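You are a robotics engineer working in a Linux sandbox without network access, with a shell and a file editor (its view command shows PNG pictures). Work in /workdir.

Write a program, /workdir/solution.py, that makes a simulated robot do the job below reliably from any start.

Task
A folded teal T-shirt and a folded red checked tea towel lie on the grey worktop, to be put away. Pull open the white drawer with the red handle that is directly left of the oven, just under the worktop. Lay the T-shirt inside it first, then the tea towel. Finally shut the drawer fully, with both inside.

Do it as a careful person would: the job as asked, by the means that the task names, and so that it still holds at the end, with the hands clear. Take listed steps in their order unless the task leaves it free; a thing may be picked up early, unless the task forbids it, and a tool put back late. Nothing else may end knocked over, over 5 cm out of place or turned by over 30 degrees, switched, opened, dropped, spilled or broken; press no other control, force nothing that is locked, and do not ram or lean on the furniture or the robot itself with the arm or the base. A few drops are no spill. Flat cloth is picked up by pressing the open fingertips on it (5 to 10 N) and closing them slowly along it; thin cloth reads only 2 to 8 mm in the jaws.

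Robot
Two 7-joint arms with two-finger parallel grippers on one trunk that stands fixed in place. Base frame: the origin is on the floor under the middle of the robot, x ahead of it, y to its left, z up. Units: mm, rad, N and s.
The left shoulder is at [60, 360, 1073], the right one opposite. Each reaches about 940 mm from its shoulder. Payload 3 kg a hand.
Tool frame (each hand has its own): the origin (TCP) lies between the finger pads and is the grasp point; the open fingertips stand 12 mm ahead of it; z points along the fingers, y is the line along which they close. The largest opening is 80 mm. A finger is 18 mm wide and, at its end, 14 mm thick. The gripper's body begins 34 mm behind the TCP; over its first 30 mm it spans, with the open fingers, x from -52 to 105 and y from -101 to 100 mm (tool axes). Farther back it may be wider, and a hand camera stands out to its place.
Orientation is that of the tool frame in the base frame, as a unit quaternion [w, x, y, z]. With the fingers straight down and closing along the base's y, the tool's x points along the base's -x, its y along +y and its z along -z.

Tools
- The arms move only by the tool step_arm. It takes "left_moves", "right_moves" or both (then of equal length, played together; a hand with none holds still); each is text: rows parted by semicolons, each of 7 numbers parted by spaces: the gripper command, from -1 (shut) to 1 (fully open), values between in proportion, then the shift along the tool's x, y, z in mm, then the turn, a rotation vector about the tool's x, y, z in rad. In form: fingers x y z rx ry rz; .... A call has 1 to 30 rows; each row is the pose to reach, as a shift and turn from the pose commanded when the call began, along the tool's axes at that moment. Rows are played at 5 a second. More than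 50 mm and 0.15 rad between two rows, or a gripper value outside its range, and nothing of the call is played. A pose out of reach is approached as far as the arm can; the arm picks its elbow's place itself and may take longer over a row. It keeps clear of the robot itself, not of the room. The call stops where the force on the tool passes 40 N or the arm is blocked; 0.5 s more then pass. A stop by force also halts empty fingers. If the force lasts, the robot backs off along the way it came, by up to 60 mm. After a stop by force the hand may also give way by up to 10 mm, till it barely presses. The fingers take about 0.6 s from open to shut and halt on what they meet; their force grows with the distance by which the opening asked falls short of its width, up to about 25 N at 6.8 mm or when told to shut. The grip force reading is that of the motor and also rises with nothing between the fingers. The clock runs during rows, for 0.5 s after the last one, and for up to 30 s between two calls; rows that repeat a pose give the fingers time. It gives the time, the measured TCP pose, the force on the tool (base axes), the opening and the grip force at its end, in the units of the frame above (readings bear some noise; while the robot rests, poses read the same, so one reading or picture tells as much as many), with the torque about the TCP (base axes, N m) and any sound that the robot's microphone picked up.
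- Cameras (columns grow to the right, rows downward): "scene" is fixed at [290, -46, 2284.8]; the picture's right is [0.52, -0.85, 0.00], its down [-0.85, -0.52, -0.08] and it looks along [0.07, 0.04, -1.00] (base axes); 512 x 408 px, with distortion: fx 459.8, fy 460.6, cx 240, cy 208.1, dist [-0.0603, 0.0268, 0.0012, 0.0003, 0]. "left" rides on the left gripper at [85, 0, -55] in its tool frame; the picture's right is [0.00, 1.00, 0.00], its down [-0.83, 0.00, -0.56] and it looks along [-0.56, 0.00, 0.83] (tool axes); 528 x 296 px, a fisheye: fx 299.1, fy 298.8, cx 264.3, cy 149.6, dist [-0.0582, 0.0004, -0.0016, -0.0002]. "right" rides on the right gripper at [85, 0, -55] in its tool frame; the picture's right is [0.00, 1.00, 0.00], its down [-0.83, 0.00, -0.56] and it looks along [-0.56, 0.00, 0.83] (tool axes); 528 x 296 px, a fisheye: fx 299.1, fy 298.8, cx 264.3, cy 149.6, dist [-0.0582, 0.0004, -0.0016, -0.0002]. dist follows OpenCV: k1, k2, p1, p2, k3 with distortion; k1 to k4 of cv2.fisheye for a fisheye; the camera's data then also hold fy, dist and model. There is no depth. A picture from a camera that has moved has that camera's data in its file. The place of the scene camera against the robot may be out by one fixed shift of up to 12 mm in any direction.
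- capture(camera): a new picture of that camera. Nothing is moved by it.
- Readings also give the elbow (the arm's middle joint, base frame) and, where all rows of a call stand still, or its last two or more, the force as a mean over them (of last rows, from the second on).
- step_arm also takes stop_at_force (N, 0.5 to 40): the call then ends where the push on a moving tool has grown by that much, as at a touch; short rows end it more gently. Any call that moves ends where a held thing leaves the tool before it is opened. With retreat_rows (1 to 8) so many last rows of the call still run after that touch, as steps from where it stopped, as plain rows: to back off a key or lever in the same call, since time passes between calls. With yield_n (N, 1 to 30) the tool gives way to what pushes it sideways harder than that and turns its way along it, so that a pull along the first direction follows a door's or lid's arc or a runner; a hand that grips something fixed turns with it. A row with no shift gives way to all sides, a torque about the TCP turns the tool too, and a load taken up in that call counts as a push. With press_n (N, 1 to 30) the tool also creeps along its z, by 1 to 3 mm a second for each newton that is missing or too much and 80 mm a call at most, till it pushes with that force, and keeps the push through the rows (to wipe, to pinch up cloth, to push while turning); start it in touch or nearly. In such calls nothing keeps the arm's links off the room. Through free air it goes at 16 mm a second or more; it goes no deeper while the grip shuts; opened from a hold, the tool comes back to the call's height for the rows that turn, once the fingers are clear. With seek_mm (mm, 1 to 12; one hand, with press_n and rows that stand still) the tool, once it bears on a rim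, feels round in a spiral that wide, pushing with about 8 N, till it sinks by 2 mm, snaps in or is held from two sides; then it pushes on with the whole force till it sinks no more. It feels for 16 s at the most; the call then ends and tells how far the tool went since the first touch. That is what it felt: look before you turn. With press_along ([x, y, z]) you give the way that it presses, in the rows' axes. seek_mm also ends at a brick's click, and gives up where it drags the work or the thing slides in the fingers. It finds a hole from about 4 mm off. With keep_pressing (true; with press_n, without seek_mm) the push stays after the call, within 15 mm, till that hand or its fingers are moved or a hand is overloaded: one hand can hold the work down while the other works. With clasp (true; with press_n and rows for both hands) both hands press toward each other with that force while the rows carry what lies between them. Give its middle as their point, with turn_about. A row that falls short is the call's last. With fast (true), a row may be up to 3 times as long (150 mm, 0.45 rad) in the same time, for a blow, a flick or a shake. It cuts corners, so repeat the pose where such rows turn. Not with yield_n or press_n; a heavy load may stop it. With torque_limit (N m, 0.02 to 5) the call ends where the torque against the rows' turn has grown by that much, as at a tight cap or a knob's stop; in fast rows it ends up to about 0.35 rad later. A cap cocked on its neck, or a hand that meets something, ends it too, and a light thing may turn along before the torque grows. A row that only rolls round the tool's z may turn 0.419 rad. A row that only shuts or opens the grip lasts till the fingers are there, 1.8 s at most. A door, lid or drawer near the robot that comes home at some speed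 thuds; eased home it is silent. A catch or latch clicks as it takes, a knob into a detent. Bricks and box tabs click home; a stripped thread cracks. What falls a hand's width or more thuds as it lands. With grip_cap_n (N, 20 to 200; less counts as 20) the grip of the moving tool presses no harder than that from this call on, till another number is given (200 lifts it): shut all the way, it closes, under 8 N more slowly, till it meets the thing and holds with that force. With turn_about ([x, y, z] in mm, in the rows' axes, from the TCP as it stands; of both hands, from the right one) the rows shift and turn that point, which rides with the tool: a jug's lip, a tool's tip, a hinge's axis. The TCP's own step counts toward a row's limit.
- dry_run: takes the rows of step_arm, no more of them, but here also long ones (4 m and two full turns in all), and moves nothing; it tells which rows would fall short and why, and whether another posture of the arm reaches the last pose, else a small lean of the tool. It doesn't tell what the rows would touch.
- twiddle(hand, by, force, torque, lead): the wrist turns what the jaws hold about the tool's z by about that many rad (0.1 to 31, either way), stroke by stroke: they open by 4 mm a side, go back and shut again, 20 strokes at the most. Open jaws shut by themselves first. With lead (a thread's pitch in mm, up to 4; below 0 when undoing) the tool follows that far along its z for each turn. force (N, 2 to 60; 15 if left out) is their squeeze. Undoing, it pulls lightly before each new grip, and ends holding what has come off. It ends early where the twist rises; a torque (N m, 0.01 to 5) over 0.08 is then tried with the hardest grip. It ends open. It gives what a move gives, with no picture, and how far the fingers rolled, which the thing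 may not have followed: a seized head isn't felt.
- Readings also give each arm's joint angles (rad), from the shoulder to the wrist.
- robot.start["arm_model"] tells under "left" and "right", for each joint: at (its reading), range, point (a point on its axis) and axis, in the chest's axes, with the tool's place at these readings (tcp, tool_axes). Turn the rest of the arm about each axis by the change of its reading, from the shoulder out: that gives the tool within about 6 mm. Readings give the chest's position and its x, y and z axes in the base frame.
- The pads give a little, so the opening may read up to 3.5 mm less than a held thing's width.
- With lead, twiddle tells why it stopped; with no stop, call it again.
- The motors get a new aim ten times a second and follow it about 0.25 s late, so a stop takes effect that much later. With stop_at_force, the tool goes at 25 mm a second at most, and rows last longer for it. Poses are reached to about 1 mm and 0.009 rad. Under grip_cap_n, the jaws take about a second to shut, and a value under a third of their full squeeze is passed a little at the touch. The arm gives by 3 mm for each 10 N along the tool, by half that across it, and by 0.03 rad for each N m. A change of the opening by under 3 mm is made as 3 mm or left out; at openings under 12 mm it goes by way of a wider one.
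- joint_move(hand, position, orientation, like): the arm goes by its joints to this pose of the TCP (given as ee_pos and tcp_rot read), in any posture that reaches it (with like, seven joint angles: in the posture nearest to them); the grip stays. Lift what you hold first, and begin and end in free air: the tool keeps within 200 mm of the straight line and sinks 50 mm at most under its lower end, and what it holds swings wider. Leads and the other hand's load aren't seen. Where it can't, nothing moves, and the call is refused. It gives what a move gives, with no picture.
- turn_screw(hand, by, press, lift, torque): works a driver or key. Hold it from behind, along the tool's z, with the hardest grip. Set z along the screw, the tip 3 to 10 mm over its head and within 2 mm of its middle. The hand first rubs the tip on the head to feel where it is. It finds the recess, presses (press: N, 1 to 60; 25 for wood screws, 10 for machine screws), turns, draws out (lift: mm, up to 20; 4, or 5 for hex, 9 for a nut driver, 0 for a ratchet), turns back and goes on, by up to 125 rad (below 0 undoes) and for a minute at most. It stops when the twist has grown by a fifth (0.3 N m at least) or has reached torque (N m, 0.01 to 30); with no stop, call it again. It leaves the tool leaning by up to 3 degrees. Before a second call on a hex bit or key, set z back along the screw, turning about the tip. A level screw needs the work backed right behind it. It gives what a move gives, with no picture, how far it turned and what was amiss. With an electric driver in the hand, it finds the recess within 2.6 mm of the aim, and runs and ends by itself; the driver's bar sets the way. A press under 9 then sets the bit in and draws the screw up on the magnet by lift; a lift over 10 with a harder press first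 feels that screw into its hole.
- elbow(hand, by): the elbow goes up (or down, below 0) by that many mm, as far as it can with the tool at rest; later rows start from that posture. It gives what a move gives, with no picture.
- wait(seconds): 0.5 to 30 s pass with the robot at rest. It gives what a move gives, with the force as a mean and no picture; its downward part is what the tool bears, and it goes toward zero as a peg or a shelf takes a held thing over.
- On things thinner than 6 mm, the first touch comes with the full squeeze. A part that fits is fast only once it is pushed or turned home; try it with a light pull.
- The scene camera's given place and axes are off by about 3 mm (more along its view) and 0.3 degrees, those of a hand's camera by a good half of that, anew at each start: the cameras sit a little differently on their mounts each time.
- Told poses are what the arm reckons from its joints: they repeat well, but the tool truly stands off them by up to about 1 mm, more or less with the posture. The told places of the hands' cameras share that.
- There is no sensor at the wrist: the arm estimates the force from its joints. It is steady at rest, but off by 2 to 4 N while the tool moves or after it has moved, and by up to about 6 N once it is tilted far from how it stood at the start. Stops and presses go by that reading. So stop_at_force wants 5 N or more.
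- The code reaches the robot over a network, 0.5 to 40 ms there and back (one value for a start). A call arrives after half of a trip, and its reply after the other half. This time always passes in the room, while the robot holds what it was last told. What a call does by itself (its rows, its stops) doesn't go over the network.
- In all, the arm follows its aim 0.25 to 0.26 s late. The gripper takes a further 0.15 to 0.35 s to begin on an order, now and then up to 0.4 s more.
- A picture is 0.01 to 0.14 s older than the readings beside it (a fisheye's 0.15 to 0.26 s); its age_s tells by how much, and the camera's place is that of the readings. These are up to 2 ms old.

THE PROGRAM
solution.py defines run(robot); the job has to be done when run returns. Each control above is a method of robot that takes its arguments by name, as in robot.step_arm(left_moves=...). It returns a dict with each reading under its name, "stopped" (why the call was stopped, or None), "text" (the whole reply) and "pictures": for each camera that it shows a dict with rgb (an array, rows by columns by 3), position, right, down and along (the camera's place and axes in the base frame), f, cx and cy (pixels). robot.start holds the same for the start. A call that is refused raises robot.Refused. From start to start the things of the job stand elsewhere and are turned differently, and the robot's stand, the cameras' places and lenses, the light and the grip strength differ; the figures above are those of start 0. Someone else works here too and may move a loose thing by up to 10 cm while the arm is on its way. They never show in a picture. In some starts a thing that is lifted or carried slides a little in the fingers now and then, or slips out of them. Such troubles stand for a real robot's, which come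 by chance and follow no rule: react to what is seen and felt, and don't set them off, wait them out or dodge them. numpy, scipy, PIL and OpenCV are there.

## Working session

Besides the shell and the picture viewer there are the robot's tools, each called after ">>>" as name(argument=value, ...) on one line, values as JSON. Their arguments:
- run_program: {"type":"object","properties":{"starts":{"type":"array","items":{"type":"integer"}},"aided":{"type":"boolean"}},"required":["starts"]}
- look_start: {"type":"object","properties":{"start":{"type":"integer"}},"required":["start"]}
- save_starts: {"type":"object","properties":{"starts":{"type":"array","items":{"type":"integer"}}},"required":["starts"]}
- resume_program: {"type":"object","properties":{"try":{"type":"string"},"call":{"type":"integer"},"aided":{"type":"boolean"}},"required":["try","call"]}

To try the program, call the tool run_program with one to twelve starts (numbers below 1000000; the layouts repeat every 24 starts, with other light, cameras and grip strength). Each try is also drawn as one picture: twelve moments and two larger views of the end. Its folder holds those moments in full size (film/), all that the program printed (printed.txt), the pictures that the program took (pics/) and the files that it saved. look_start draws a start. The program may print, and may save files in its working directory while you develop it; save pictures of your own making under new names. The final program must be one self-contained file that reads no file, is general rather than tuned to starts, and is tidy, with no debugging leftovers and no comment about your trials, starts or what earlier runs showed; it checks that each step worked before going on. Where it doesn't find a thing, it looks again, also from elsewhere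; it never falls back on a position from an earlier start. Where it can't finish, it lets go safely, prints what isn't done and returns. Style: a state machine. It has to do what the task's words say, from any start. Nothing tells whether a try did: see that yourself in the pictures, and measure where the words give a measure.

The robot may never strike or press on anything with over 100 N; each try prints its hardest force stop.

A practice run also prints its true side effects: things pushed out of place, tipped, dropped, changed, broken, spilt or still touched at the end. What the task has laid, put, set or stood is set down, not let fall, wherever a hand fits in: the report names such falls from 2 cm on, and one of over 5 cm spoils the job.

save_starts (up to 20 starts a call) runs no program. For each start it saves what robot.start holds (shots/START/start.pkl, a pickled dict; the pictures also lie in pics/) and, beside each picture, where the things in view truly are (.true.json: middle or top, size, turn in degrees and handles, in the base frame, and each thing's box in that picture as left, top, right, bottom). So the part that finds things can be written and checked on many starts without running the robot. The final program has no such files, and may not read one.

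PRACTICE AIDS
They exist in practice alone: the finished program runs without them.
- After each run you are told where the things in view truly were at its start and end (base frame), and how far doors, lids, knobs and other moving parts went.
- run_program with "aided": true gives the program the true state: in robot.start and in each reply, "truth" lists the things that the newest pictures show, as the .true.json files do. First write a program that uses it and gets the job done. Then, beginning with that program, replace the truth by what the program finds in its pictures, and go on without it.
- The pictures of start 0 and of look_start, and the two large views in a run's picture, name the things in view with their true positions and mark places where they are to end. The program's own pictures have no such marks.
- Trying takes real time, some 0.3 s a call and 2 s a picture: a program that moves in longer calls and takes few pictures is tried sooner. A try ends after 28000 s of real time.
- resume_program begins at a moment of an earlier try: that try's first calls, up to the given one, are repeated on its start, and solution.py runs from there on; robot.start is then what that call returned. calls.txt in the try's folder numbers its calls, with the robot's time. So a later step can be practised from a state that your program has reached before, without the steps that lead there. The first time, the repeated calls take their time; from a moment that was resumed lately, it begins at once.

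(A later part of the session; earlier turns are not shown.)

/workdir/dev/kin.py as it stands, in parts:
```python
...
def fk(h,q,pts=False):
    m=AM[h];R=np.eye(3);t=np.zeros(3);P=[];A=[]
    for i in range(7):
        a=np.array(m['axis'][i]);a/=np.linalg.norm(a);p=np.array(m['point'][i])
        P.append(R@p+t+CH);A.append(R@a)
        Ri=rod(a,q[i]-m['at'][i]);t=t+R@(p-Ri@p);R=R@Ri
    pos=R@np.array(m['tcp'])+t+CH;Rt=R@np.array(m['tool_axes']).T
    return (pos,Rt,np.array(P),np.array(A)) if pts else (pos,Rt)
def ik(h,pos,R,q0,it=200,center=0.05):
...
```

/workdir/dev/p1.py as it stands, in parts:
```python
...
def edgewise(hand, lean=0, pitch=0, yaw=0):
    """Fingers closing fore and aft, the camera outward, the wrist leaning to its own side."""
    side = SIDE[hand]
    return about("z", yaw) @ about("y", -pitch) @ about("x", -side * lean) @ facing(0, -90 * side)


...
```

>>> run_program(starts=[0,3,19,1,6,2,4,10,13], aided=true)

```text
start 0: the program ran to its end; ended at 110 s after 65 calls; force stops 0; side effects: none; picture: runs/009_start0/film.png
truly, at the start (base frame, mm): cooker side drawer middle [758.0, -80.0, 778.0], slid to 0.0 (shut 0.0, open 405.0); t-shirt middle [738.0, 182.0, 903.0], its own corners (two of the hem, then the upper outer ends) [[924.0, 137.0, 898.0], [926.0, 226.0, 898.0], [774.0, 116.0, 903.0], [785.0, 246.0, 899.0]], the middle of its top edge [893.0, 181.0, 896.0], 28% lying open; tea towel middle [750.0, -179.0, 893.0], its own corners [[583.0, -64.0, 891.0], [585.0, -69.0, 893.0], [592.0, -68.0, 894.0], [596.0, -68.0, 896.0]], 27% lying open; oven mode dial middle [543.0, -390.0, 807.0], turned to -0.0 degrees (shut 0.0, open 270.0); hob power key middle [644.0, -530.0, 896.0], slid to -0.0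 (shut 0.0, open 2.0); hob minus key middle [644.0, -570.0, 896.0], slid to -0.0 (shut 0.0, open 2.0); hob plus key middle [644.0, -610.0, 896.0], slid to -0.0 (shut 0.0, open 2.0); hob one zone key middle [644.0, -670.0, 896.0], slid to -0.0 (shut 0.0, open 2.0); moka pot middle [805.0, -515.0, 940.0], turned -105.0 degrees; moka pot top middle [798.0, -539.0, 1034.0], turned -105.0 degrees; moka pot lid middle [804.0, -516.0, 1087.0], turned to -0.0 degrees (shut 0.0, open 105.0); hob two zone key middle [644.0, -710.0, 896.0], slid to -0.0 (shut 0.0, open 2.0)
truly, at the end (base frame, mm): cooker side drawer middle [758.0, -80.0, 778.0], slid to 0.0 (shut 0.0, open 405.0); t-shirt middle [738.0, 182.0, 903.0], its own corners (two of the hem, then the upper outer ends) [[924.0, 137.0, 898.0], [926.0, 226.0, 898.0], [774.0, 116.0, 903.0], [785.0, 246.0, 899.0]], the middle of its top edge [893.0, 181.0, 896.0], 28% lying open; tea towel middle [750.0, -179.0, 893.0], its own corners [[583.0, -64.0, 891.0], [585.0, -69.0, 893.0], [592.0, -68.0, 894.0], [596.0, -68.0, 896.0]], 27% lying open; oven mode dial middle [543.0, -390.0, 807.0], turned to -0.0 degrees (shut 0.0, open 270.0)
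truly, parts that move: cooker side drawer slides from 0 (shut) to 405 (open) mm: 0 at the start, 0 to 364 on the way, 0 at the end; oven mode dial turns from 0 (shut) to 270 (open) degrees: -0 at the start, -0 to -0 on the way, -0 at the end; hob power key slides from 0 (shut) to 2 (open) mm: -0 at the start, -0 to -0 on the way, -0 at the end; hob minus key slides from 0 (shut) to 2 (open) mm: -0 at the start, -0 to -0 on the way, -0 at the end; hob plus key slides from 0 (shut) to 2 (open) mm: -0 at the start, -0 to -0 on the way, -0 at the end; hob one zone key slides from 0 (shut) to 2 (open) mm: -0 at the start, -0 to -0 on the way, -0 at the end; moka pot lid turns from 0 (shut) to 105 (open) degrees: -0 at the start, -0 to -0 on the way, -0 at the end; hob two zone key slides from 0 (shut) to 2 (open) mm: -0 at the start, -0 to -0 on the way, -0 at the end
origin err [-4.7  5.   0.9] survey [-1.9  4.1 -0.7] edge -7.4 out 361
T-shirt inside 0 rim [0, 0] top 1476
tea towel inside 0 rim [0, 0] top 3295
The T-shirt and the tea towel are in the drawer, and it is shut.
survey take_handle pull take_handle pull find lift carry lay inspect find lift carry lay inspect take_handle push verify t=109.8

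start 3: the program ran to its end; ended at 94 s after 55 calls; force stops 0; side effects: none; picture: runs/009_start3/film.png
truly, at the start (base frame, mm): cooker side drawer middle [758.0, 20.0, 778.0], slid to 0.0 (shut 0.0, open 405.0); t-shirt middle [738.0, 282.0, 903.0], its own corners (two of the hem, then the upper outer ends) [[924.0, 237.0, 898.0], [926.0, 326.0, 898.0], [774.0, 216.0, 903.0], [785.0, 347.0, 899.0]], the middle of its top edge [893.0, 281.0, 896.0], 28% lying open; tea towel middle [750.0, -78.0, 893.0], its own corners [[583.0, 36.0, 891.0], [585.0, 31.0, 893.0], [592.0, 32.0, 894.0], [596.0, 32.0, 896.0]], 27% lying open; hob power key middle [644.0, -430.0, 896.0], slid to -0.0 (shut 0.0, open 2.0); oven mode dial middle [544.0, -290.0, 807.0], turned to -0.0 degrees (shut 0.0, open 270.0); moka pot top middle [799.0, -439.0, 1034.0], turned -105.0 degrees; moka pot middle [805.0, -415.0, 940.0], turned -105.0 degrees; hob minus key middle [644.0, -470.0, 896.0], slid to -0.0 (shut 0.0, open 2.0); hob plus key middle [644.0, -510.0, 896.0], slid to -0.0 (shut 0.0, open 2.0); hob one zone key middle [644.0, -570.0, 896.0], slid to -0.0 (shut 0.0, open 2.0); dishwasher start button middle [547.0, 662.0, 771.0], slid to -0.0 (shut 0.0, open 2.0); hob two zone key middle [644.0, -610.0, 896.0], slid to -0.0 (shut 0.0, open 2.0)
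truly, at the end (base frame, mm): cooker side drawer middle [758.0, 20.0, 778.0], slid to 0.0 (shut 0.0, open 405.0); t-shirt middle [738.0, 282.0, 903.0], its own corners (two of the hem, then the upper outer ends) [[924.0, 237.0, 898.0], [926.0, 326.0, 898.0], [774.0, 216.0, 903.0], [785.0, 347.0, 899.0]], the middle of its top edge [893.0, 281.0, 896.0], 28% lying open; tea towel middle [750.0, -78.0, 893.0], its own corners [[583.0, 36.0, 891.0], [585.0, 31.0, 893.0], [592.0, 32.0, 894.0], [596.0, 32.0, 896.0]], 27% lying open; oven mode dial middle [544.0, -290.0, 807.0], turned to -0.0 degrees (shut 0.0, open 270.0); hob power key middle [644.0, -430.0, 896.0], slid to -0.0 (shut 0.0, open 2.0); hob minus key middle [644.0, -470.0, 896.0], slid to -0.0 (shut 0.0, open 2.0)
truly, parts that move: cooker side drawer slides from 0 (shut) to 405 (open) mm: 0 at the start, 0 to 367.3 on the way, 0 at the end; hob power key slides from 0 (shut) to 2 (open) mm: -0 at the start, -0 to -0 on the way, -0 at the end; oven mode dial turns from 0 (shut) to 270 (open) degrees: -0 at the start, -0 to -0 on the way, -0 at the end; hob minus key slides from 0 (shut) to 2 (open) mm: -0 at the start, -0 to -0 on the way, -0 at the end; hob plus key slides from 0 (shut) to 2 (open) mm: -0 at the start, -0 to -0 on the way, -0 at the end; hob one zone key slides from 0 (shut) to 2 (open) mm: -0 at the start, -0 to -0 on the way, -0 at the end; dishwasher start button slides from 0 (shut) to 2 (open) mm: -0 at the start, -0 to -0 on the way, -0 at the end; hob two zone key slides from 0 (shut) to 2 (open) mm: -0 at the start, -0 to -0 on the way, -0 at the end
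origin err [ 1.6 -1.7 -0.3] survey [ 2.8 -1.9 -4.1] edge -2.7 out 368
T-shirt inside 0 rim [0, 0] top 1460
tea towel inside 0 rim [0, 0] top 3353
The T-shirt and the tea towel are in the drawer, and it is shut.
survey take_handle pull find lift carry lay inspect find lift carry lay inspect take_handle push verify t=93.8

start 19: the program ran to its end; ended at 97 s after 55 calls; force stops 0; side effects: none; picture: runs/009_start19/film.png
truly, at the start (base frame, mm): cooker side drawer middle [758.0, -130.0, 778.0], slid to 0.0 (shut 0.0, open 405.0); t-shirt middle [738.0, 132.0, 903.0], its own corners (two of the hem, then the upper outer ends) [[924.0, 87.0, 898.0], [926.0, 176.0, 898.0], [774.0, 66.0, 903.0], [785.0, 197.0, 899.0]], the middle of its top edge [893.0, 131.0, 896.0], 28% lying open; tea towel middle [750.0, -228.0, 893.0], its own corners [[583.0, -114.0, 891.0], [585.0, -119.0, 893.0], [592.0, -118.0, 894.0], [596.0, -118.0, 896.0]], 27% lying open; hob power key middle [644.0, -580.0, 896.0], slid to -0.0 (shut 0.0, open 2.0); oven mode dial middle [544.0, -440.0, 807.0], turned to 0.0 degrees (shut 0.0, open 270.0); hob minus key middle [644.0, -620.0, 896.0], slid to -0.0 (shut 0.0, open 2.0); hob plus key middle [644.0, -660.0, 896.0], slid to -0.0 (shut 0.0, open 2.0); moka pot top middle [799.0, -589.0, 1034.0], turned -105.0 degrees; moka pot lid middle [804.0, -565.0, 1087.0], turned to -0.0 degrees (shut 0.0, open 105.0); hob one zone key middle [644.0, -720.0, 896.0], slid to -0.0 (shut 0.0, open 2.0); moka pot middle [805.0, -565.0, 940.0], turned -105.0 degrees; hob two zone key middle [644.0, -760.0, 896.0], slid to -0.0 (shut 0.0, open 2.0); hob three zone key middle [644.0, -800.0, 896.0], slid to -0.0 (shut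 0.0, open 2.0); oven temperature dial middle [544.0, -780.0, 807.0], turned to 0.0 degrees (shut 0.0, open 260.0); hob four zone key middle [644.0, -840.0, 896.0], slid to -0.0 (shut 0.0, open 2.0)
truly, at the end (base frame, mm): cooker side drawer middle [758.0, -130.0, 778.0], slid to -0.0 (shut 0.0, open 405.0); t-shirt middle [738.0, 132.0, 903.0], its own corners (two of the hem, then the upper outer ends) [[924.0, 87.0, 898.0], [926.0, 176.0, 898.0], [774.0, 66.0, 903.0], [785.0, 197.0, 899.0]], the middle of its top edge [893.0, 131.0, 896.0], 28% lying open; tea towel middle [750.0, -228.0, 893.0], its own corners [[583.0, -114.0, 891.0], [585.0, -119.0, 893.0], [592.0, -118.0, 894.0], [596.0, -118.0, 896.0]], 27% lying open; oven mode dial middle [544.0, -440.0, 807.0], turned to 0.0 degrees (shut 0.0, open 270.0)
truly, parts that move: cooker side drawer slides from 0 (shut) to 405 (open) mm: 0 at the start, 0 to 364.9 on the way, -0 at the end; hob power key slides from 0 (shut) to 2 (open) mm: -0 at the start, -0 to -0 on the way, -0 at the end; oven mode dial turns from 0 (shut) to 270 (open) degrees: 0 at the start, 0 to 0 on the way, 0 at the end; hob minus key slides from 0 (shut) to 2 (open) mm: -0 at the start, -0 to -0 on the way, -0 at the end; hob plus key slides from 0 (shut) to 2 (open) mm: -0 at the start, -0 to -0 on the way, -0 at the end; moka pot lid turns from 0 (shut) to 105 (open) degrees: -0 at the start, -0 to -0 on the way, -0 at the end; hob one zone key slides from 0 (shut) to 2 (open) mm: -0 at the start, -0 to -0 on the way, -0 at the end; hob two zone key slides from 0 (shut) to 2 (open) mm: -0 at the start, -0 to -0 on the way, -0 at the end
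origin err [ 0.9  1.1 -0.8] survey [-0.1  1.7  1.4] edge -6.8 out 367
T-shirt inside 0 rim [0, 0] top 1451
tea towel inside 0 rim [0, 0] top 3477
The T-shirt and the tea towel are in the drawer, and it is shut.
survey take_handle pull find lift carry lay inspect find lift carry lay inspect take_handle push verify t=96.8

start 1: the program ran to its end; ended at 96 s after 55 calls; force stops 0; side effects: none; picture: runs/009_start1/film.png
truly, at the start (base frame, mm): cooker side drawer middle [808.0, 70.0, 778.0], slid to 0.0 (shut 0.0, open 405.0); t-shirt middle [788.0, 332.0, 903.0], its own corners (two of the hem, then the upper outer ends) [[974.0, 287.0, 898.0], [976.0, 376.0, 898.0], [824.0, 266.0, 903.0], [835.0, 396.0, 899.0]], the middle of its top edge [943.0, 331.0, 896.0], 28% lying open; tea towel middle [800.0, -29.0, 893.0], its own corners [[633.0, 86.0, 891.0], [635.0, 81.0, 893.0], [642.0, 82.0, 894.0], [646.0, 82.0, 896.0]], 27% lying open; oven mode dial middle [594.0, -240.0, 807.0], turned to -0.0 degrees (shut 0.0, open 270.0); hob power key middle [694.0, -380.0, 896.0], slid to -0.0 (shut 0.0, open 2.0); hob minus key middle [694.0, -420.0, 896.0], slid to -0.0 (shut 0.0, open 2.0); hob plus key middle [694.0, -460.0, 896.0], slid to -0.0 (shut 0.0, open 2.0); moka pot top middle [848.0, -389.0, 1034.0], turned -105.0 degrees; moka pot middle [855.0, -365.0, 940.0], turned -105.0 degrees; hob one zone key middle [694.0, -520.0, 896.0], slid to -0.0 (shut 0.0, open 2.0)
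truly, at the end (base frame, mm): cooker side drawer middle [808.0, 70.0, 778.0], slid to -0.0 (shut 0.0, open 405.0); t-shirt middle [788.0, 332.0, 903.0], its own corners (two of the hem, then the upper outer ends) [[974.0, 287.0, 898.0], [976.0, 376.0, 898.0], [824.0, 266.0, 903.0], [835.0, 396.0, 899.0]], the middle of its top edge [943.0, 331.0, 896.0], 28% lying open; tea towel middle [800.0, -29.0, 893.0], its own corners [[633.0, 86.0, 891.0], [635.0, 81.0, 893.0], [642.0, 82.0, 894.0], [646.0, 82.0, 896.0]], 27% lying open; oven mode dial middle [594.0, -240.0, 807.0], turned to -0.0 degrees (shut 0.0, open 270.0); hob power key middle [694.0, -380.0, 896.0], slid to -0.0 (shut 0.0, open 2.0); hob minus key middle [694.0, -420.0, 896.0], slid to -0.0 (shut 0.0, open 2.0)
truly, parts that move: cooker side drawer slides from 0 (shut) to 405 (open) mm: 0 at the start, 0 to 399.2 on the way, -0 at the end; oven mode dial turns from 0 (shut) to 270 (open) degrees: -0 at the start, -0 to -0 on the way, -0 at the end; hob power key slides from 0 (shut) to 2 (open) mm: -0 at the start, -0 to -0 on the way, -0 at the end; hob minus key slides from 0 (shut) to 2 (open) mm: -0 at the start, -0 to -0 on the way, -0 at the end; hob plus key slides from 0 (shut) to 2 (open) mm: -0 at the start, -0 to -0 on the way, -0 at the end; hob one zone key slides from 0 (shut) to 2 (open) mm: -0 at the start, -0 to -0 on the way, -0 at the end; cooker side door turns from 0 (shut) to 92 (open) degrees: 0 at the start, 0 to 0 on the way, 0 at the end; dishwasher start button slides from 0 (shut) to 2 (open) mm: -0 at the start, -0 to -0 on the way, -0 at the end
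origin err [-1.6 -5.2 -0.1] survey [ 4.1 -4.  -6.6] edge -0.4 out 398
T-shirt inside 0 rim [0, 0] top 1384
tea towel inside 0 rim [0, 0] top 3407
The T-shirt and the tea towel are in the drawer, and it is shut.
survey take_handle pull find lift carry lay inspect find lift carry lay inspect take_handle push verify t=95.5

start 6: the program ran to its end; ended at 97 s after 55 calls; force stops 0; side effects: none; picture: runs/009_start6/film.png
truly, at the start (base frame, mm): cooker side drawer middle [808.0, -30.0, 778.0], slid to 0.0 (shut 0.0, open 405.0); t-shirt middle [788.0, 232.0, 903.0], its own corners (two of the hem, then the upper outer ends) [[974.0, 187.0, 898.0], [976.0, 276.0, 898.0], [824.0, 166.0, 903.0], [835.0, 296.0, 899.0]], the middle of its top edge [943.0, 231.0, 896.0], 28% lying open; tea towel middle [800.0, -129.0, 893.0], its own corners [[633.0, -14.0, 891.0], [635.0, -19.0, 893.0], [642.0, -18.0, 894.0], [646.0, -18.0, 896.0]], 27% lying open; oven mode dial middle [594.0, -340.0, 807.0], turned to 0.0 degrees (shut 0.0, open 270.0); hob power key middle [694.0, -480.0, 896.0], slid to -0.0 (shut 0.0, open 2.0); hob minus key middle [694.0, -520.0, 896.0], slid to -0.0 (shut 0.0, open 2.0); hob plus key middle [694.0, -560.0, 896.0], slid to -0.0 (shut 0.0, open 2.0); moka pot middle [855.0, -465.0, 940.0], turned -105.0 degrees; hob one zone key middle [694.0, -620.0, 896.0], slid to -0.0 (shut 0.0, open 2.0)
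truly, at the end (base frame, mm): cooker side drawer middle [808.0, -30.0, 778.0], slid to 0.0 (shut 0.0, open 405.0); t-shirt middle [788.0, 232.0, 903.0], its own corners (two of the hem, then the upper outer ends) [[974.0, 187.0, 898.0], [976.0, 276.0, 898.0], [824.0, 166.0, 903.0], [835.0, 296.0, 899.0]], the middle of its top edge [943.0, 231.0, 896.0], 28% lying open; tea towel middle [800.0, -129.0, 893.0], its own corners [[633.0, -14.0, 891.0], [635.0, -19.0, 893.0], [642.0, -18.0, 894.0], [646.0, -18.0, 896.0]], 27% lying open; oven mode dial middle [594.0, -340.0, 807.0], turned to 0.0 degrees (shut 0.0, open 270.0)
truly, parts that move: cooker side drawer slides from 0 (shut) to 405 (open) mm: 0 at the start, 0 to 398.2 on the way, 0 at the end; oven mode dial turns from 0 (shut) to 270 (open) degrees: 0 at the start, 0 to 0 on the way, 0 at the end; hob power key slides from 0 (shut) to 2 (open) mm: -0 at the start, -0 to -0 on the way, -0 at the end; hob minus key slides from 0 (shut) to 2 (open) mm: -0 at the start, -0 to -0 on the way, -0 at the end; hob plus key slides from 0 (shut) to 2 (open) mm: -0 at the start, -0 to -0 on the way, -0 at the end; hob one zone key slides from 0 (shut) to 2 (open) mm: -0 at the start, -0 to -0 on the way, -0 at the end; hob two zone key slides from 0 (shut) to 2 (open) mm: -0 at the start, -0 to -0 on the way, -0 at the end; moka pot lid turns from 0 (shut) to 105 (open) degrees: -0 at the start, -0 to -0 on the way, -0 at the end
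origin err [-2.   0.1 -0.5] survey [-3.1 -0.3  0.6] edge -9.4 out 398
T-shirt inside 0 rim [0, 0] top 1430
tea towel inside 0 rim [0, 0] top 3286
The T-shirt and the tea towel are in the drawer, and it is shut.
survey take_handle pull find lift carry lay inspect find lift carry lay inspect take_handle push verify t=96.6

start 2: the program ran to its end; ended at 124 s after 69 calls; force stops 0; side effects: none; picture: runs/009_start2/film.png
truly, at the start (base frame, mm): cooker side drawer middle [858.0, -80.0, 778.0], slid to 0.0 (shut 0.0, open 405.0); t-shirt middle [838.0, 182.0, 903.0], its own corners (two of the hem, then the upper outer ends) [[1024.0, 137.0, 898.0], [1026.0, 226.0, 898.0], [874.0, 116.0, 903.0], [885.0, 246.0, 899.0]], the middle of its top edge [993.0, 181.0, 896.0], 28% lying open; tea towel middle [850.0, -179.0, 893.0], its own corners [[683.0, -65.0, 891.0], [685.0, -69.0, 893.0], [692.0, -68.0, 894.0], [696.0, -68.0, 896.0]], 27% lying open; oven mode dial middle [643.0, -390.0, 807.0], turned to 0.0 degrees (shut 0.0, open 270.0); hob power key middle [744.0, -530.0, 896.0], slid to -0.0 (shut 0.0, open 2.0); dishwasher start button middle [647.0, 562.0, 771.0], slid to -0.0 (shut 0.0, open 2.0); hob minus key middle [744.0, -570.0, 896.0], slid to -0.0 (shut 0.0, open 2.0); hob plus key middle [744.0, -610.0, 896.0], slid to -0.0 (shut 0.0, open 2.0)
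truly, at the end (base frame, mm): cooker side drawer middle [858.0, -80.0, 778.0], slid to 0.0 (shut 0.0, open 405.0); t-shirt middle [838.0, 182.0, 903.0], its own corners (two of the hem, then the upper outer ends) [[1024.0, 137.0, 898.0], [1026.0, 226.0, 898.0], [874.0, 116.0, 903.0], [885.0, 246.0, 899.0]], the middle of its top edge [993.0, 181.0, 896.0], 28% lying open; tea towel middle [850.0, -179.0, 893.0], its own corners [[683.0, -65.0, 891.0], [685.0, -69.0, 893.0], [692.0, -68.0, 894.0], [696.0, -68.0, 896.0]], 27% lying open; oven mode dial middle [643.0, -390.0, 807.0], turned to 0.0 degrees (shut 0.0, open 270.0)
truly, parts that move: cooker side drawer slides from 0 (shut) to 405 (open) mm: 0 at the start, 0 to 396.5 on the way, 0 at the end; oven mode dial turns from 0 (shut) to 270 (open) degrees: 0 at the start, 0 to 0 on the way, 0 at the end; hob power key slides from 0 (shut) to 2 (open) mm: -0 at the start, -0 to -0 on the way, -0 at the end; dishwasher start button slides from 0 (shut) to 2 (open) mm: -0 at the start, -0 to -0 on the way, -0 at the end; hob minus key slides from 0 (shut) to 2 (open) mm: -0 at the start, -0 to -0 on the way, -0 at the end; hob plus key slides from 0 (shut) to 2 (open) mm: -0 at the start, -0 to -0 on the way, -0 at the end; cooker side door turns from 0 (shut) to 92 (open) degrees: 0 at the start, 0 to 0 on the way, 0 at the end; moka pot lid turns from 0 (shut) to 105 (open) degrees: -0 at the start, -0 to -0 on the way, -0 at the end
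origin err [-2.6 -2.1  0.5] survey [-0.1 -3.5 -3. ] edge -6.5 out 396
T-shirt inside 0 rim [0, 0] top 1336
tea towel inside 0 rim [0, 0] top 3415
The T-shirt and the tea towel are in the drawer, and it is shut.
survey take_handle pull find lift carry lay inspect find lift carry lay inspect take_handle push verify take_handle push verify t=124.0

start 4: the program ran to its end; ended at 101 s after 56 calls; force stops 0; side effects: none; picture: runs/009_start4/film.png
truly, at the start (base frame, mm): cooker side drawer middle [858.0, -130.0, 778.0], slid to 0.0 (shut 0.0, open 405.0); t-shirt middle [838.0, 132.0, 903.0], its own corners (two of the hem, then the upper outer ends) [[1024.0, 87.0, 898.0], [1026.0, 176.0, 898.0], [874.0, 66.0, 903.0], [885.0, 197.0, 899.0]], the middle of its top edge [993.0, 131.0, 896.0], 28% lying open; tea towel middle [850.0, -228.0, 893.0], its own corners [[683.0, -114.0, 891.0], [685.0, -119.0, 893.0], [692.0, -118.0, 894.0], [696.0, -118.0, 896.0]], 27% lying open; oven mode dial middle [644.0, -440.0, 807.0], turned to 0.0 degrees (shut 0.0, open 270.0); hob power key middle [744.0, -580.0, 896.0], slid to -0.0 (shut 0.0, open 2.0)
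truly, at the end (base frame, mm): cooker side drawer middle [858.0, -130.0, 778.0], slid to 0.1 (shut 0.0, open 405.0); t-shirt middle [838.0, 132.0, 903.0], its own corners (two of the hem, then the upper outer ends) [[1024.0, 87.0, 898.0], [1026.0, 176.0, 898.0], [874.0, 66.0, 903.0], [885.0, 197.0, 899.0]], the middle of its top edge [993.0, 131.0, 896.0], 28% lying open; tea towel middle [850.0, -228.0, 893.0], its own corners [[683.0, -114.0, 891.0], [685.0, -119.0, 893.0], [692.0, -118.0, 894.0], [696.0, -118.0, 896.0]], 27% lying open; oven mode dial middle [644.0, -440.0, 807.0], turned to 0.0 degrees (shut 0.0, open 270.0)
truly, parts that move: cooker side drawer slides from 0 (shut) to 405 (open) mm: 0 at the start, 0 to 393.5 on the way, 0.1 at the end; oven mode dial turns from 0 (shut) to 270 (open) degrees: 0 at the start, 0 to 0 on the way, 0 at the end; hob power key slides from 0 (shut) to 2 (open) mm: -0 at the start, -0 to -0 on the way, -0 at the end; hob minus key slides from 0 (shut) to 2 (open) mm: -0 at the start, -0 to -0 on the way, -0 at the end; cooker side door turns from 0 (shut) to 92 (open) degrees: 0 at the start, 0 to 0 on the way, 0 at the end; dishwasher start button slides from 0 (shut) to 2 (open) mm: -0 at the start, -0 to -0 on the way, -0 at the end; hob plus key slides from 0 (shut) to 2 (open) mm: -0 at the start, -0 to -0 on the way, -0 at the end; moka pot lid turns from 0 (shut) to 105 (open) degrees: -0 at the start, -0 to -0 on the way, -0 at the end
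origin err [ 4.6 -0.7 -1.1] survey [ 4.2 -0.1 -0.8] edge -0.7 out 397
T-shirt inside 0 rim [0, 0] top 1571
tea towel inside 0 rim [0, 0] top 3478
The T-shirt and the tea towel are in the drawer, and it is shut.
survey take_handle pull find lift carry lay inspect find lift carry lay inspect take_handle push verify t=100.6

start 10: the program ran to its end; ended at 101 s after 55 calls; force stops 0; side effects: none; picture: runs/009_start10/film.png
truly, at the start (base frame, mm): cooker side drawer middle [858.0, -30.0, 778.0], slid to 0.0 (shut 0.0, open 405.0); t-shirt middle [838.0, 232.0, 903.0], its own corners (two of the hem, then the upper outer ends) [[1024.0, 187.0, 898.0], [1026.0, 276.0, 898.0], [874.0, 166.0, 903.0], [885.0, 297.0, 899.0]], the middle of its top edge [993.0, 231.0, 896.0], 28% lying open; tea towel middle [850.0, -128.0, 893.0], its own corners [[683.0, -14.0, 891.0], [685.0, -19.0, 893.0], [692.0, -18.0, 894.0], [696.0, -18.0, 896.0]], 27% lying open; oven mode dial middle [644.0, -340.0, 807.0], turned to -0.0 degrees (shut 0.0, open 270.0); hob minus key middle [744.0, -520.0, 896.0], slid to -0.0 (shut 0.0, open 2.0); hob plus key middle [744.0, -560.0, 896.0], slid to -0.0 (shut 0.0, open 2.0); hob one zone key middle [744.0, -620.0, 896.0], slid to -0.0 (shut 0.0, open 2.0); moka pot middle [905.0, -465.0, 940.0], turned -105.0 degrees; hob two zone key middle [744.0, -660.0, 896.0], slid to -0.0 (shut 0.0, open 2.0); oven temperature dial middle [644.0, -680.0, 807.0], turned to -0.0 degrees (shut 0.0, open 260.0); hob three zone key middle [744.0, -700.0, 896.0], slid to -0.0 (shut 0.0, open 2.0)
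truly, at the end (base frame, mm): cooker side drawer middle [858.0, -30.0, 778.0], slid to 0.1 (shut 0.0, open 405.0); t-shirt middle [838.0, 232.0, 903.0], its own corners (two of the hem, then the upper outer ends) [[1024.0, 187.0, 898.0], [1026.0, 276.0, 898.0], [874.0, 166.0, 903.0], [885.0, 297.0, 899.0]], the middle of its top edge [993.0, 231.0, 896.0], 28% lying open; tea towel middle [850.0, -128.0, 893.0], its own corners [[683.0, -14.0, 891.0], [685.0, -19.0, 893.0], [692.0, -18.0, 894.0], [696.0, -18.0, 896.0]], 27% lying open; oven mode dial middle [644.0, -340.0, 807.0], turned to -0.0 degrees (shut 0.0, open 270.0)
truly, parts that move: cooker side drawer slides from 0 (shut) to 405 (open) mm: 0 at the start, 0 to 396.2 on the way, 0.1 at the end; oven mode dial turns from 0 (shut) to 270 (open) degrees: -0 at the start, -0 to -0 on the way, -0 at the end; hob minus key slides from 0 (shut) to 2 (open) mm: -0 at the start, -0 to -0 on the way, -0 at the end; hob plus key slides from 0 (shut) to 2 (open) mm: -0 at the start, -0 to -0 on the way, -0 at the end; hob one zone key slides from 0 (shut) to 2 (open) mm: -0 at the start, -0 to -0 on the way, -0 at the end; hob two zone key slides from 0 (shut) to 2 (open) mm: -0 at the start, -0 to -0 on the way, -0 at the end; oven temperature dial turns from 0 (shut) to 260 (open) degrees: -0 at the start, -0 to -0 on the way, -0 at the end; hob three zone key slides from 0 (shut) to 2 (open) mm: -0 at the start, -0 to -0 on the way, -0 at the end
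origin err [-1.7 -1.3  0.4] survey [ 5.1 -1.8 -4.7] edge 1.0 out 397
T-shirt inside 0 rim [0, 0] top 1493
tea towel inside 0 rim [0, 0] top 3613
The T-shirt and the tea towel are in the drawer, and it is shut.
survey take_handle pull find lift carry lay inspect find lift carry lay inspect take_handle push verify t=101.4

start 13: the program ran to its end; ended at 44 s after 27 calls; force stops 0; side effects: none; picture: runs/009_start13/film.png
truly, at the start (base frame, mm): cooker side drawer middle [858.0, 20.0, 778.0], slid to 0.0 (shut 0.0, open 405.0); t-shirt middle [838.0, 282.0, 903.0], its own corners (two of the hem, then the upper outer ends) [[1024.0, 237.0, 898.0], [1026.0, 326.0, 898.0], [874.0, 216.0, 903.0], [885.0, 346.0, 899.0]], the middle of its top edge [993.0, 281.0, 896.0], 28% lying open; tea towel middle [850.0, -79.0, 893.0], its own corners [[683.0, 35.0, 891.0], [685.0, 31.0, 893.0], [692.0, 32.0, 894.0], [696.0, 32.0, 896.0]], 27% lying open; oven mode dial middle [644.0, -290.0, 807.0], turned to -0.0 degrees (shut 0.0, open 270.0); hob power key middle [744.0, -430.0, 896.0], slid to -0.0 (shut 0.0, open 2.0); hob minus key middle [744.0, -470.0, 896.0], slid to -0.0 (shut 0.0, open 2.0); hob plus key middle [744.0, -510.0, 896.0], slid to -0.0 (shut 0.0, open 2.0); hob one zone key middle [744.0, -570.0, 896.0], slid to -0.0 (shut 0.0, open 2.0); moka pot top middle [898.0, -439.0, 1034.0], turned -105.0 degrees; moka pot middle [905.0, -415.0, 940.0], turned -105.0 degrees; moka pot lid middle [904.0, -416.0, 1087.0], turned to -0.0 degrees (shut 0.0, open 105.0); hob two zone key middle [744.0, -610.0, 896.0], slid to -0.0 (shut 0.0, open 2.0); oven temperature dial middle [643.0, -630.0, 807.0], turned to -0.0 degrees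 (shut 0.0, open 260.0); hob three zone key middle [744.0, -650.0, 896.0], slid to -0.0 (shut 0.0, open 2.0); hob four zone key middle [744.0, -690.0, 896.0], slid to -0.0 (shut 0.0, open 2.0)
truly, at the end (base frame, mm): cooker side drawer middle [463.0, 20.0, 778.0], slid to 395.0 (shut 0.0, open 405.0); t-shirt middle [838.0, 282.0, 903.0], its own corners (two of the hem, then the upper outer ends) [[1024.0, 237.0, 898.0], [1026.0, 326.0, 898.0], [874.0, 216.0, 903.0], [885.0, 346.0, 899.0]], the middle of its top edge [993.0, 281.0, 896.0], 28% lying open; tea towel middle [850.0, -79.0, 893.0], its own corners [[683.0, 35.0, 891.0], [685.0, 31.0, 893.0], [692.0, 32.0, 894.0], [696.0, 32.0, 896.0]], 27% lying open
truly, parts that move: cooker side drawer slides from 0 (shut) to 405 (open) mm: 0 at the start, 0 to 396.4 on the way, 395 at the end; oven mode dial turns from 0 (shut) to 270 (open) degrees: -0 at the start, -0 to -0 on the way, -0 at the end; hob power key slides from 0 (shut) to 2 (open) mm: -0 at the start, -0 to -0 on the way, -0 at the end; hob minus key slides from 0 (shut) to 2 (open) mm: -0 at the start, -0 to -0 on the way, -0 at the end; hob plus key slides from 0 (shut) to 2 (open) mm: -0 at the start, -0 to -0 on the way, -0 at the end; hob one zone key slides from 0 (shut) to 2 (open) mm: -0 at the start, -0 to -0 on the way, -0 at the end; moka pot lid turns from 0 (shut) to 105 (open) degrees: -0 at the start, -0 to -0 on the way, -0 at the end; hob two zone key slides from 0 (shut) to 2 (open) mm: -0 at the start, -0 to -0 on the way, -0 at the end
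origin err [ 2.3 -1.6 -0.2] survey [ 0.4 -1.7 -0.8] edge -4.7 out 398
Not done: the step LIFT failed again and again
survey take_handle pull find lift lift lift lift lift lift lift lift give_up t=43.7
```

```bash
cd /workdir; cat > dev/lg.sh <<'E'
#!/bin/bash
# lg.sh run from to
f=$(ls -d /workdir/runs/$1)/log.txt
grep -v "^     T " $f | sed -e "s/step_arm //; s/_moves'://g; s/[{}']//g; s/real=[0-9]* //; s/t=None//" | awk -v a="$2" -v b="$3" '/^#/{n=substr($1,2)+0} n>=a && n<=b' | grep -v "capture" | cut -c1-${4:-260}
E
chmod +x dev/lg.sh; dev/lg.sh 009_start0 5 26; echo; dev/lg.sh 009_start13 18 22;  echo; dev/lg.sh 009_start2 42 55
```

```text
#5 right 7 t=5.5 
     r p=[ 429 -400 1100] F=[-1  2  1] w=80.0 g=0.2 q=[-0.31 -0.84  0.2   2.86  0.34  0.69 -0.36]
#6 left 16 t=9.7 
     l p=[413 -75 979] F=[ 1 -1  2] w=43.0 g=0.0 q=[ 0.43  0.09  0.57  2.33 -1.31  0.7   0.45]
#7 left 6 t=11.4 
     l p=[412 -75 827] F=[ 2 -2  2] w=43.0 g=0.1 q=[ 0.75  0.65  0.44  2.26 -2.05  1.51  1.21]
#9 left 8 t=13.7 
     l p=[520 -74 810] F=[ 2 -2  3] w=43.0 g=0.0 q=[ 0.66  0.75  0.33  2.07 -2.2   1.35  1.15]
#10 left 4, yield_n: 8 t=15.4 
     l p=[519 -74 810] F=[ 2 -2  1] w=10.4 g=24.9 q=[ 0.66  0.75  0.33  2.07 -2.2   1.35  1.15]
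==== pull
#11 left 20 t=16.5 
     l p=[454 -74 811] F=[ 2 -2  2] w=0.0 g=20.1 q=[ 0.72  0.71  0.38  2.18 -2.12  1.45  1.2 ]
#12 left 1 t=17.6 
     l p=[454 -74 811] F=[ 2 -2  2] w=43.5 g=0.1 q=[ 0.72  0.71  0.38  2.18 -2.12  1.46  1.2 ]
#13 left 6 t=19.3 
     l p=[346 -72 829] F=[ 1 -2  3] w=43.5 g=0.1 q=[ 0.83  0.63  0.5   2.33 -1.92  1.58  1.25]
#14 left 6 t=21.0 
     l p=[347 -74 980] F=[ 1 -2  0] w=43.5 g=0.1 q=[ 0.5  -0.02  0.62  2.43 -1.21  0.73  0.49]
==== take_handle
#15 right 1 t=21.7 
     r p=[ 430 -400 1100] F=[0 1 0] w=80.0 g=0.1 q=[-0.31 -0.84  0.2   2.86  0.34  0.69 -0.36]
#16 left 1 t=22.4 
     l p=[345 -72 980] F=[ 2 -2  1] w=43.5 g=0.0 q=[ 0.5  -0.02  0.62  2.44 -1.21  0.73  0.49]
#17 left 6 t=24.1 
     l p=[345 -73 829] F=[ 2 -2  3] w=43.5 g=0.0 q=[ 0.82  0.64  0.51  2.33 -1.92  1.6   1.25]
#19 left 12 t=27.1 
     l p=[516 -75 809] F=[ 1 -1  1] w=43.5 g=0.0 q=[ 0.65  0.76  0.34  2.08 -2.21  1.37  1.16]
#20 left 4, yield_n: 8 t=29.0 
     l p=[517 -75 810] F=[ 2 -1  4] w=10.4 g=24.9 q=[ 0.65  0.75  0.34  2.08 -2.21  1.37  1.15]
==== pull
#21 left 20 t=33.5 
     l p=[157 -73 818] F=[  4 -11  24] w=10.7 g=24.9 q=[ 0.73  0.46  0.83  2.45 -1.48  1.13  1.14]
#22 left 1 t=35.0 
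     l p=[157 -73 818] F=[ 1 -2  2] w=43.6 g=0.0 q=[ 0.73  0.46  0.83  2.45 -1.47  1.14  1.14]
#23 left 2 t=36.0 
     l p=[128 -65 832] F=[ 0 -2  1] w=43.6 g=0.0 q=[ 0.74  0.41  0.89  2.48 -1.36  1.13  1.14]
#24 left 4 t=37.3 
     l p=[157 -71 981] F=[ 2 -2  2] w=43.6 g=0.1 q=[ 0.61 -0.23  0.97  2.55 -0.81  0.89  0.56]
==== find
#25 left 2 t=38.2 
     l p=[ 157  -71 1060] F=[ 1 -2  2] w=43.6 g=0.1 q=[ 0.74 -0.42  0.83  2.51 -0.59  0.96  0.3 ]
#26 left 15, right 15 t=41.7 
     l p=[ 546  344 1109] F=[ 1 -1  0] w=79.6 g=0.1 q=[ 0.71 -0.47 -0.64  2.46 -0.44  0.75 -1.23]
     r p=[ 542   25 1107] F=[0 0 0] w=80.0 g=0.0 q=[-0.06  0.08  0.8   1.98 -0.39  0.88 -0.61]

outline [222. 261. 101.] 0.0 368.0 304.0 True left: array([ 51.01330336, 347.12      ,  81.        ]), right: array([ 51.01330336, 176.88      ,  81.        ])
#19 left 4, right 4 t=34.0 
     l p=[ 712  361 1009] F=[ 0  0 -1] w=0.0 g=29.3 q=[ 0.35  0.36 -0.47  1.83  0.61  0.97 -2.02]
     r p=[ 711  196 1008] F=[ 0 -1  1] w=0.0 g=32.7 q=[ 0.39  1.36  1.32  0.48 -1.14  1.32 -0.74]
==== lift
#20 left 11, right 11 t=35.7 
     l p=[ 720  359 1035] F=[0 1 0] w=0.0 g=29.7 q=[ 0.36  0.27 -0.45  1.92  0.7   0.78 -2.15]
     r p=[ 721  198 1030] F=[ 0  0 -2] w=0.0 g=32.4 q=[ 0.62  1.41  1.42  0.11 -1.34  1.29 -0.9 ]
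==== lift
#21 left 10, right 10 t=36.6 
     l p=[ 724  361 1043] F=[-1  1 -1] w=0.0 g=29.5 q=[ 0.35  0.26 -0.44  1.93  0.74  0.74 -2.19]
     r p=[ 725  199 1034] F=[ 0  0 -3] w=0.0 g=32.9 q=[ 0.62  1.41  1.47  0.1  -1.41  1.26 -0.9 ]
==== lift
#22 left 10, right 10 t=38.2 
     l p=[ 729  362 1046] F=[-1  0 -1] w=0.0 g=29.2 q=[ 0.35  0.26 -0.43  1.92  0.76  0.73 -2.21]
     r p=[ 727  200 1038] F=[ 0  1 -2] w=0.0 g=32.2 q=[ 0.61  1.41  1.46  0.12 -1.41  1.25 -0.9 ]
==== lift

#42 left 1 t=79.5 
     l p=[224 -83 980] F=[-1  0  0] w=43.7 g=0.1 q=[ 0.4  -0.15  1.01  2.5  -0.95  0.84  0.55]
#43 left 4 t=80.9 
     l p=[194 -82 839] F=[1 0 1] w=43.7 g=0.0 q=[ 0.56  0.45  0.92  2.44 -1.48  1.14  1.06]
#45 left 3 t=82.1 
     l p=[225 -82 810] F=[-1  0  0] w=43.7 g=0.1 q=[ 0.57  0.53  0.83  2.4  -1.6   1.12  1.08]
#46 left 4, yield_n: 8 t=83.9 
     l p=[226 -82 811] F=[1 3 5] w=10.6 g=19.8 q=[ 0.57  0.53  0.83  2.4  -1.59  1.13  1.08]
==== push
#47 left 20 t=88.4 
     l p=[599 -82 809] F=[-3  2  8] w=10.3 g=19.8 q=[ 0.54  0.86  0.35  1.87 -2.3   1.27  1.06]
#48 left 8, stop_at_force: 15 t=90.5 
     l p=[625 -82 809] F=[-9  3  7] w=10.3 g=20.0 q=[ 0.52  0.89  0.34  1.8  -2.33  1.23  1.04]
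#49 left 1 t=92.1 
     l p=[625 -82 809] F=[-1 -2  1] w=44.4 g=0.1 q=[ 0.52  0.89  0.34  1.8  -2.33  1.23  1.04]
#50 left 6 t=94.0 
     l p=[520 -83 827] F=[-1 -1  2] w=44.4 g=0.2 q=[ 0.6   0.74  0.4   2.07 -2.2   1.38  1.11]
#51 left 6 t=95.7 
     l p=[516 -83 980] F=[ 0 -1  0] w=44.4 g=0.1 q=[ 0.29  0.3   0.58  2.1  -1.41  0.71  0.35]
==== verify
#52 left 3 t=96.9 
     l p=[ 516  -82 1060] F=[ 0  1 -1] w=44.4 g=0.0 q=[ 0.25  0.14  0.62  2.09 -1.17  0.71  0.13]
#53 left 15, right 15 t=100.4 
     l p=[ 369  158 1099] F=[ 0 -2 -1] w=78.2 g=0.1 q=[ 0.31 -0.74  0.29  2.7   0.09  0.95  0.52]
     r p=[ 360 -161  979] F=[ 0  0 -1] w=80.0 g=0.1 q=[-0.32 -1.26  1.29  2.92  1.28  0.87 -0.11]
==== take_handle
```

```bash
cd /workdir/dev; cat > k3.py <<'E'
from kin import *
exec(open('p1.py').read())
h='right'
P=fk(h,np.array(AM[h]['at']),True)[2]
print(P.round(), np.array(AM[h]['range']).round(2).tolist())
S0=P[1]
q=np.array(AM[h]['at']);best=0
for a in np.linspace(0,1,101):
    q[3]=a;Pq=fk(h,q,True)[2];d=np.linalg.norm(Pq[5]-Pq[1])
    if d>best:best,ba=d,a
print('max',best,ba)
def wd(h,pos,R,q0=None):
    q,e,er,m=ik(h,np.array(pos,float),R,np.array([0.5,0.9,0.5,1.1,-0.3,0.96,-0.75]) if q0 is None else q0,it=120)
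    Pq=fk(h,q,True)[2]
    return round(np.linalg.norm(Pq[5]-Pq[1])),round(e),q.round(2)
for H in [(623,20),(573,70)]:
  x=H[0]+88;y=H[1]+261-85
  print(H)
  for name,pos,lean,pitch in [('look',(H[0]+20,H[1]+100,1105),0,20),('look',(H[0]+20,H[1]+100,1105),5,20),('hover18',(x,y,992),18,8),('hover23',(x,y,992),23,8),('hover28',(x,y,992),28,8),('pinch23',(x,y,912),23,8),('l1',(x,y,1050),23,25),('l1',(x,y-20,1050),23,30),('top',(x+10,y,1300),20,50),('top',(x,y-70,1300),23,50),('top',(x,y-70,1300),23,60)]:
    print('  ',name,pos,lean,pitch,wd(h,pos,edgewise(h,lean,pitch)))
E
python3 k3.py
```

```text
[[  60. -360. 1073.]
 [  60. -360. 1073.]
 [ -59. -361. 1366.]
 [  17. -353. 1397.]
 [ 346. -329. 1182.]
 [ 346. -329. 1182.]
 [ 433. -324. 1076.]] [[-2.86, 2.86], [-1.73, 1.73], [-2.86, 2.86], [0.1, 3.04], [-2.86, 2.86], [-0.58, 3.12], [-3.65, 2.08]]
max 719.3944471484441 0.47000000000000003
(623, 20)
   look (643, 120, 1105) 0 20 (652, 0, array([ 0.47,  0.53,  0.36,  1.34, -0.48,  1.08, -0.63]))
   look (643, 120, 1105) 5 20 (640, 0, array([ 0.41,  0.5 ,  0.4 ,  1.42, -0.43,  0.97, -0.66]))
   hover18 (711, 196, 992) 18 8 (716, 0, array([ 0.52,  1.11,  0.42,  0.66, -0.23,  1.1 , -0.86]))
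   hover23 (711, 196, 992) 23 8 (706, 0, array([ 0.44,  1.04,  0.48,  0.85, -0.2 ,  0.95, -0.89]))
   hover28 (711, 196, 992) 28 8 (698, 0, array([ 0.37,  1.01,  0.54,  0.96, -0.16,  0.84, -0.93]))
   pinch23 (711, 196, 912) 23 8 (702, 0, array([ 0.44,  1.12,  0.46,  0.91, -0.2 ,  0.82, -0.91]))
   l1 (711, 196, 1050) 23 25 (678, 0, array([ 0.42,  0.83,  0.43,  1.15, -0.38,  0.64, -0.79]))
   l1 (711, 176, 1050) 23 30 (657, 0, array([ 0.39,  0.75,  0.4 ,  1.31, -0.45,  0.5 , -0.75]))
   top (721, 196, 1300) 20 50 (711, 0, array([ 0.58,  0.74,  0.31,  0.78, -0.61,  0.8 , -0.79]))
   top (711, 126, 1300) 23 50 (660, 0, array([ 0.34,  0.44,  0.41,  1.29, -0.53,  0.55, -0.81]))
   top (711, 126, 1300) 23 60 (647, 0, array([ 0.4 ,  0.41,  0.29,  1.38, -0.74,  0.35, -0.64]))
(573, 70)
   look (593, 170, 1105) 0 20 (654, 0, array([ 0.57,  0.54,  0.36,  1.33, -0.5 ,  1.12, -0.53]))
   look (593, 170, 1105) 5 20 (641, 0, array([ 0.51,  0.5 ,  0.4 ,  1.42, -0.46,  1.  , -0.55]))
   hover18 (661, 246, 992) 18 8 (711, 0, array([ 0.58,  1.06,  0.43,  0.77, -0.27,  1.04, -0.76]))
   hover23 (661, 246, 992) 23 8 (701, 0, array([ 0.51,  1.  ,  0.48,  0.93, -0.24,  0.9 , -0.78]))
   hover28 (661, 246, 992) 28 8 (691, 0, array([ 0.45,  0.98,  0.53,  1.03, -0.2 ,  0.78, -0.82]))
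   pinch23 (661, 246, 912) 23 8 (697, 0, array([ 0.51,  1.09,  0.45,  0.97, -0.24,  0.77, -0.79]))
   l1 (661, 246, 1050) 23 25 (676, 0, array([ 0.52,  0.81,  0.4 ,  1.17, -0.43,  0.64, -0.67]))
   l1 (661, 226, 1050) 23 30 (654, 0, array([ 0.5 ,  0.73,  0.36,  1.33, -0.5 ,  0.5 , -0.61]))
   top (671, 246, 1300) 20 50 (711, 0, array([ 0.69,  0.74,  0.29,  0.77, -0.67,  0.84, -0.68]))
   top (661, 176, 1300) 23 50 (657, 0, array([ 0.46,  0.42,  0.37,  1.31, -0.62,  0.58, -0.67]))
   top (661, 176, 1300) 23 60 (645, 0, array([ 0.53,  0.38,  0.24,  1.39, -0.85,  0.42, -0.48]))
```

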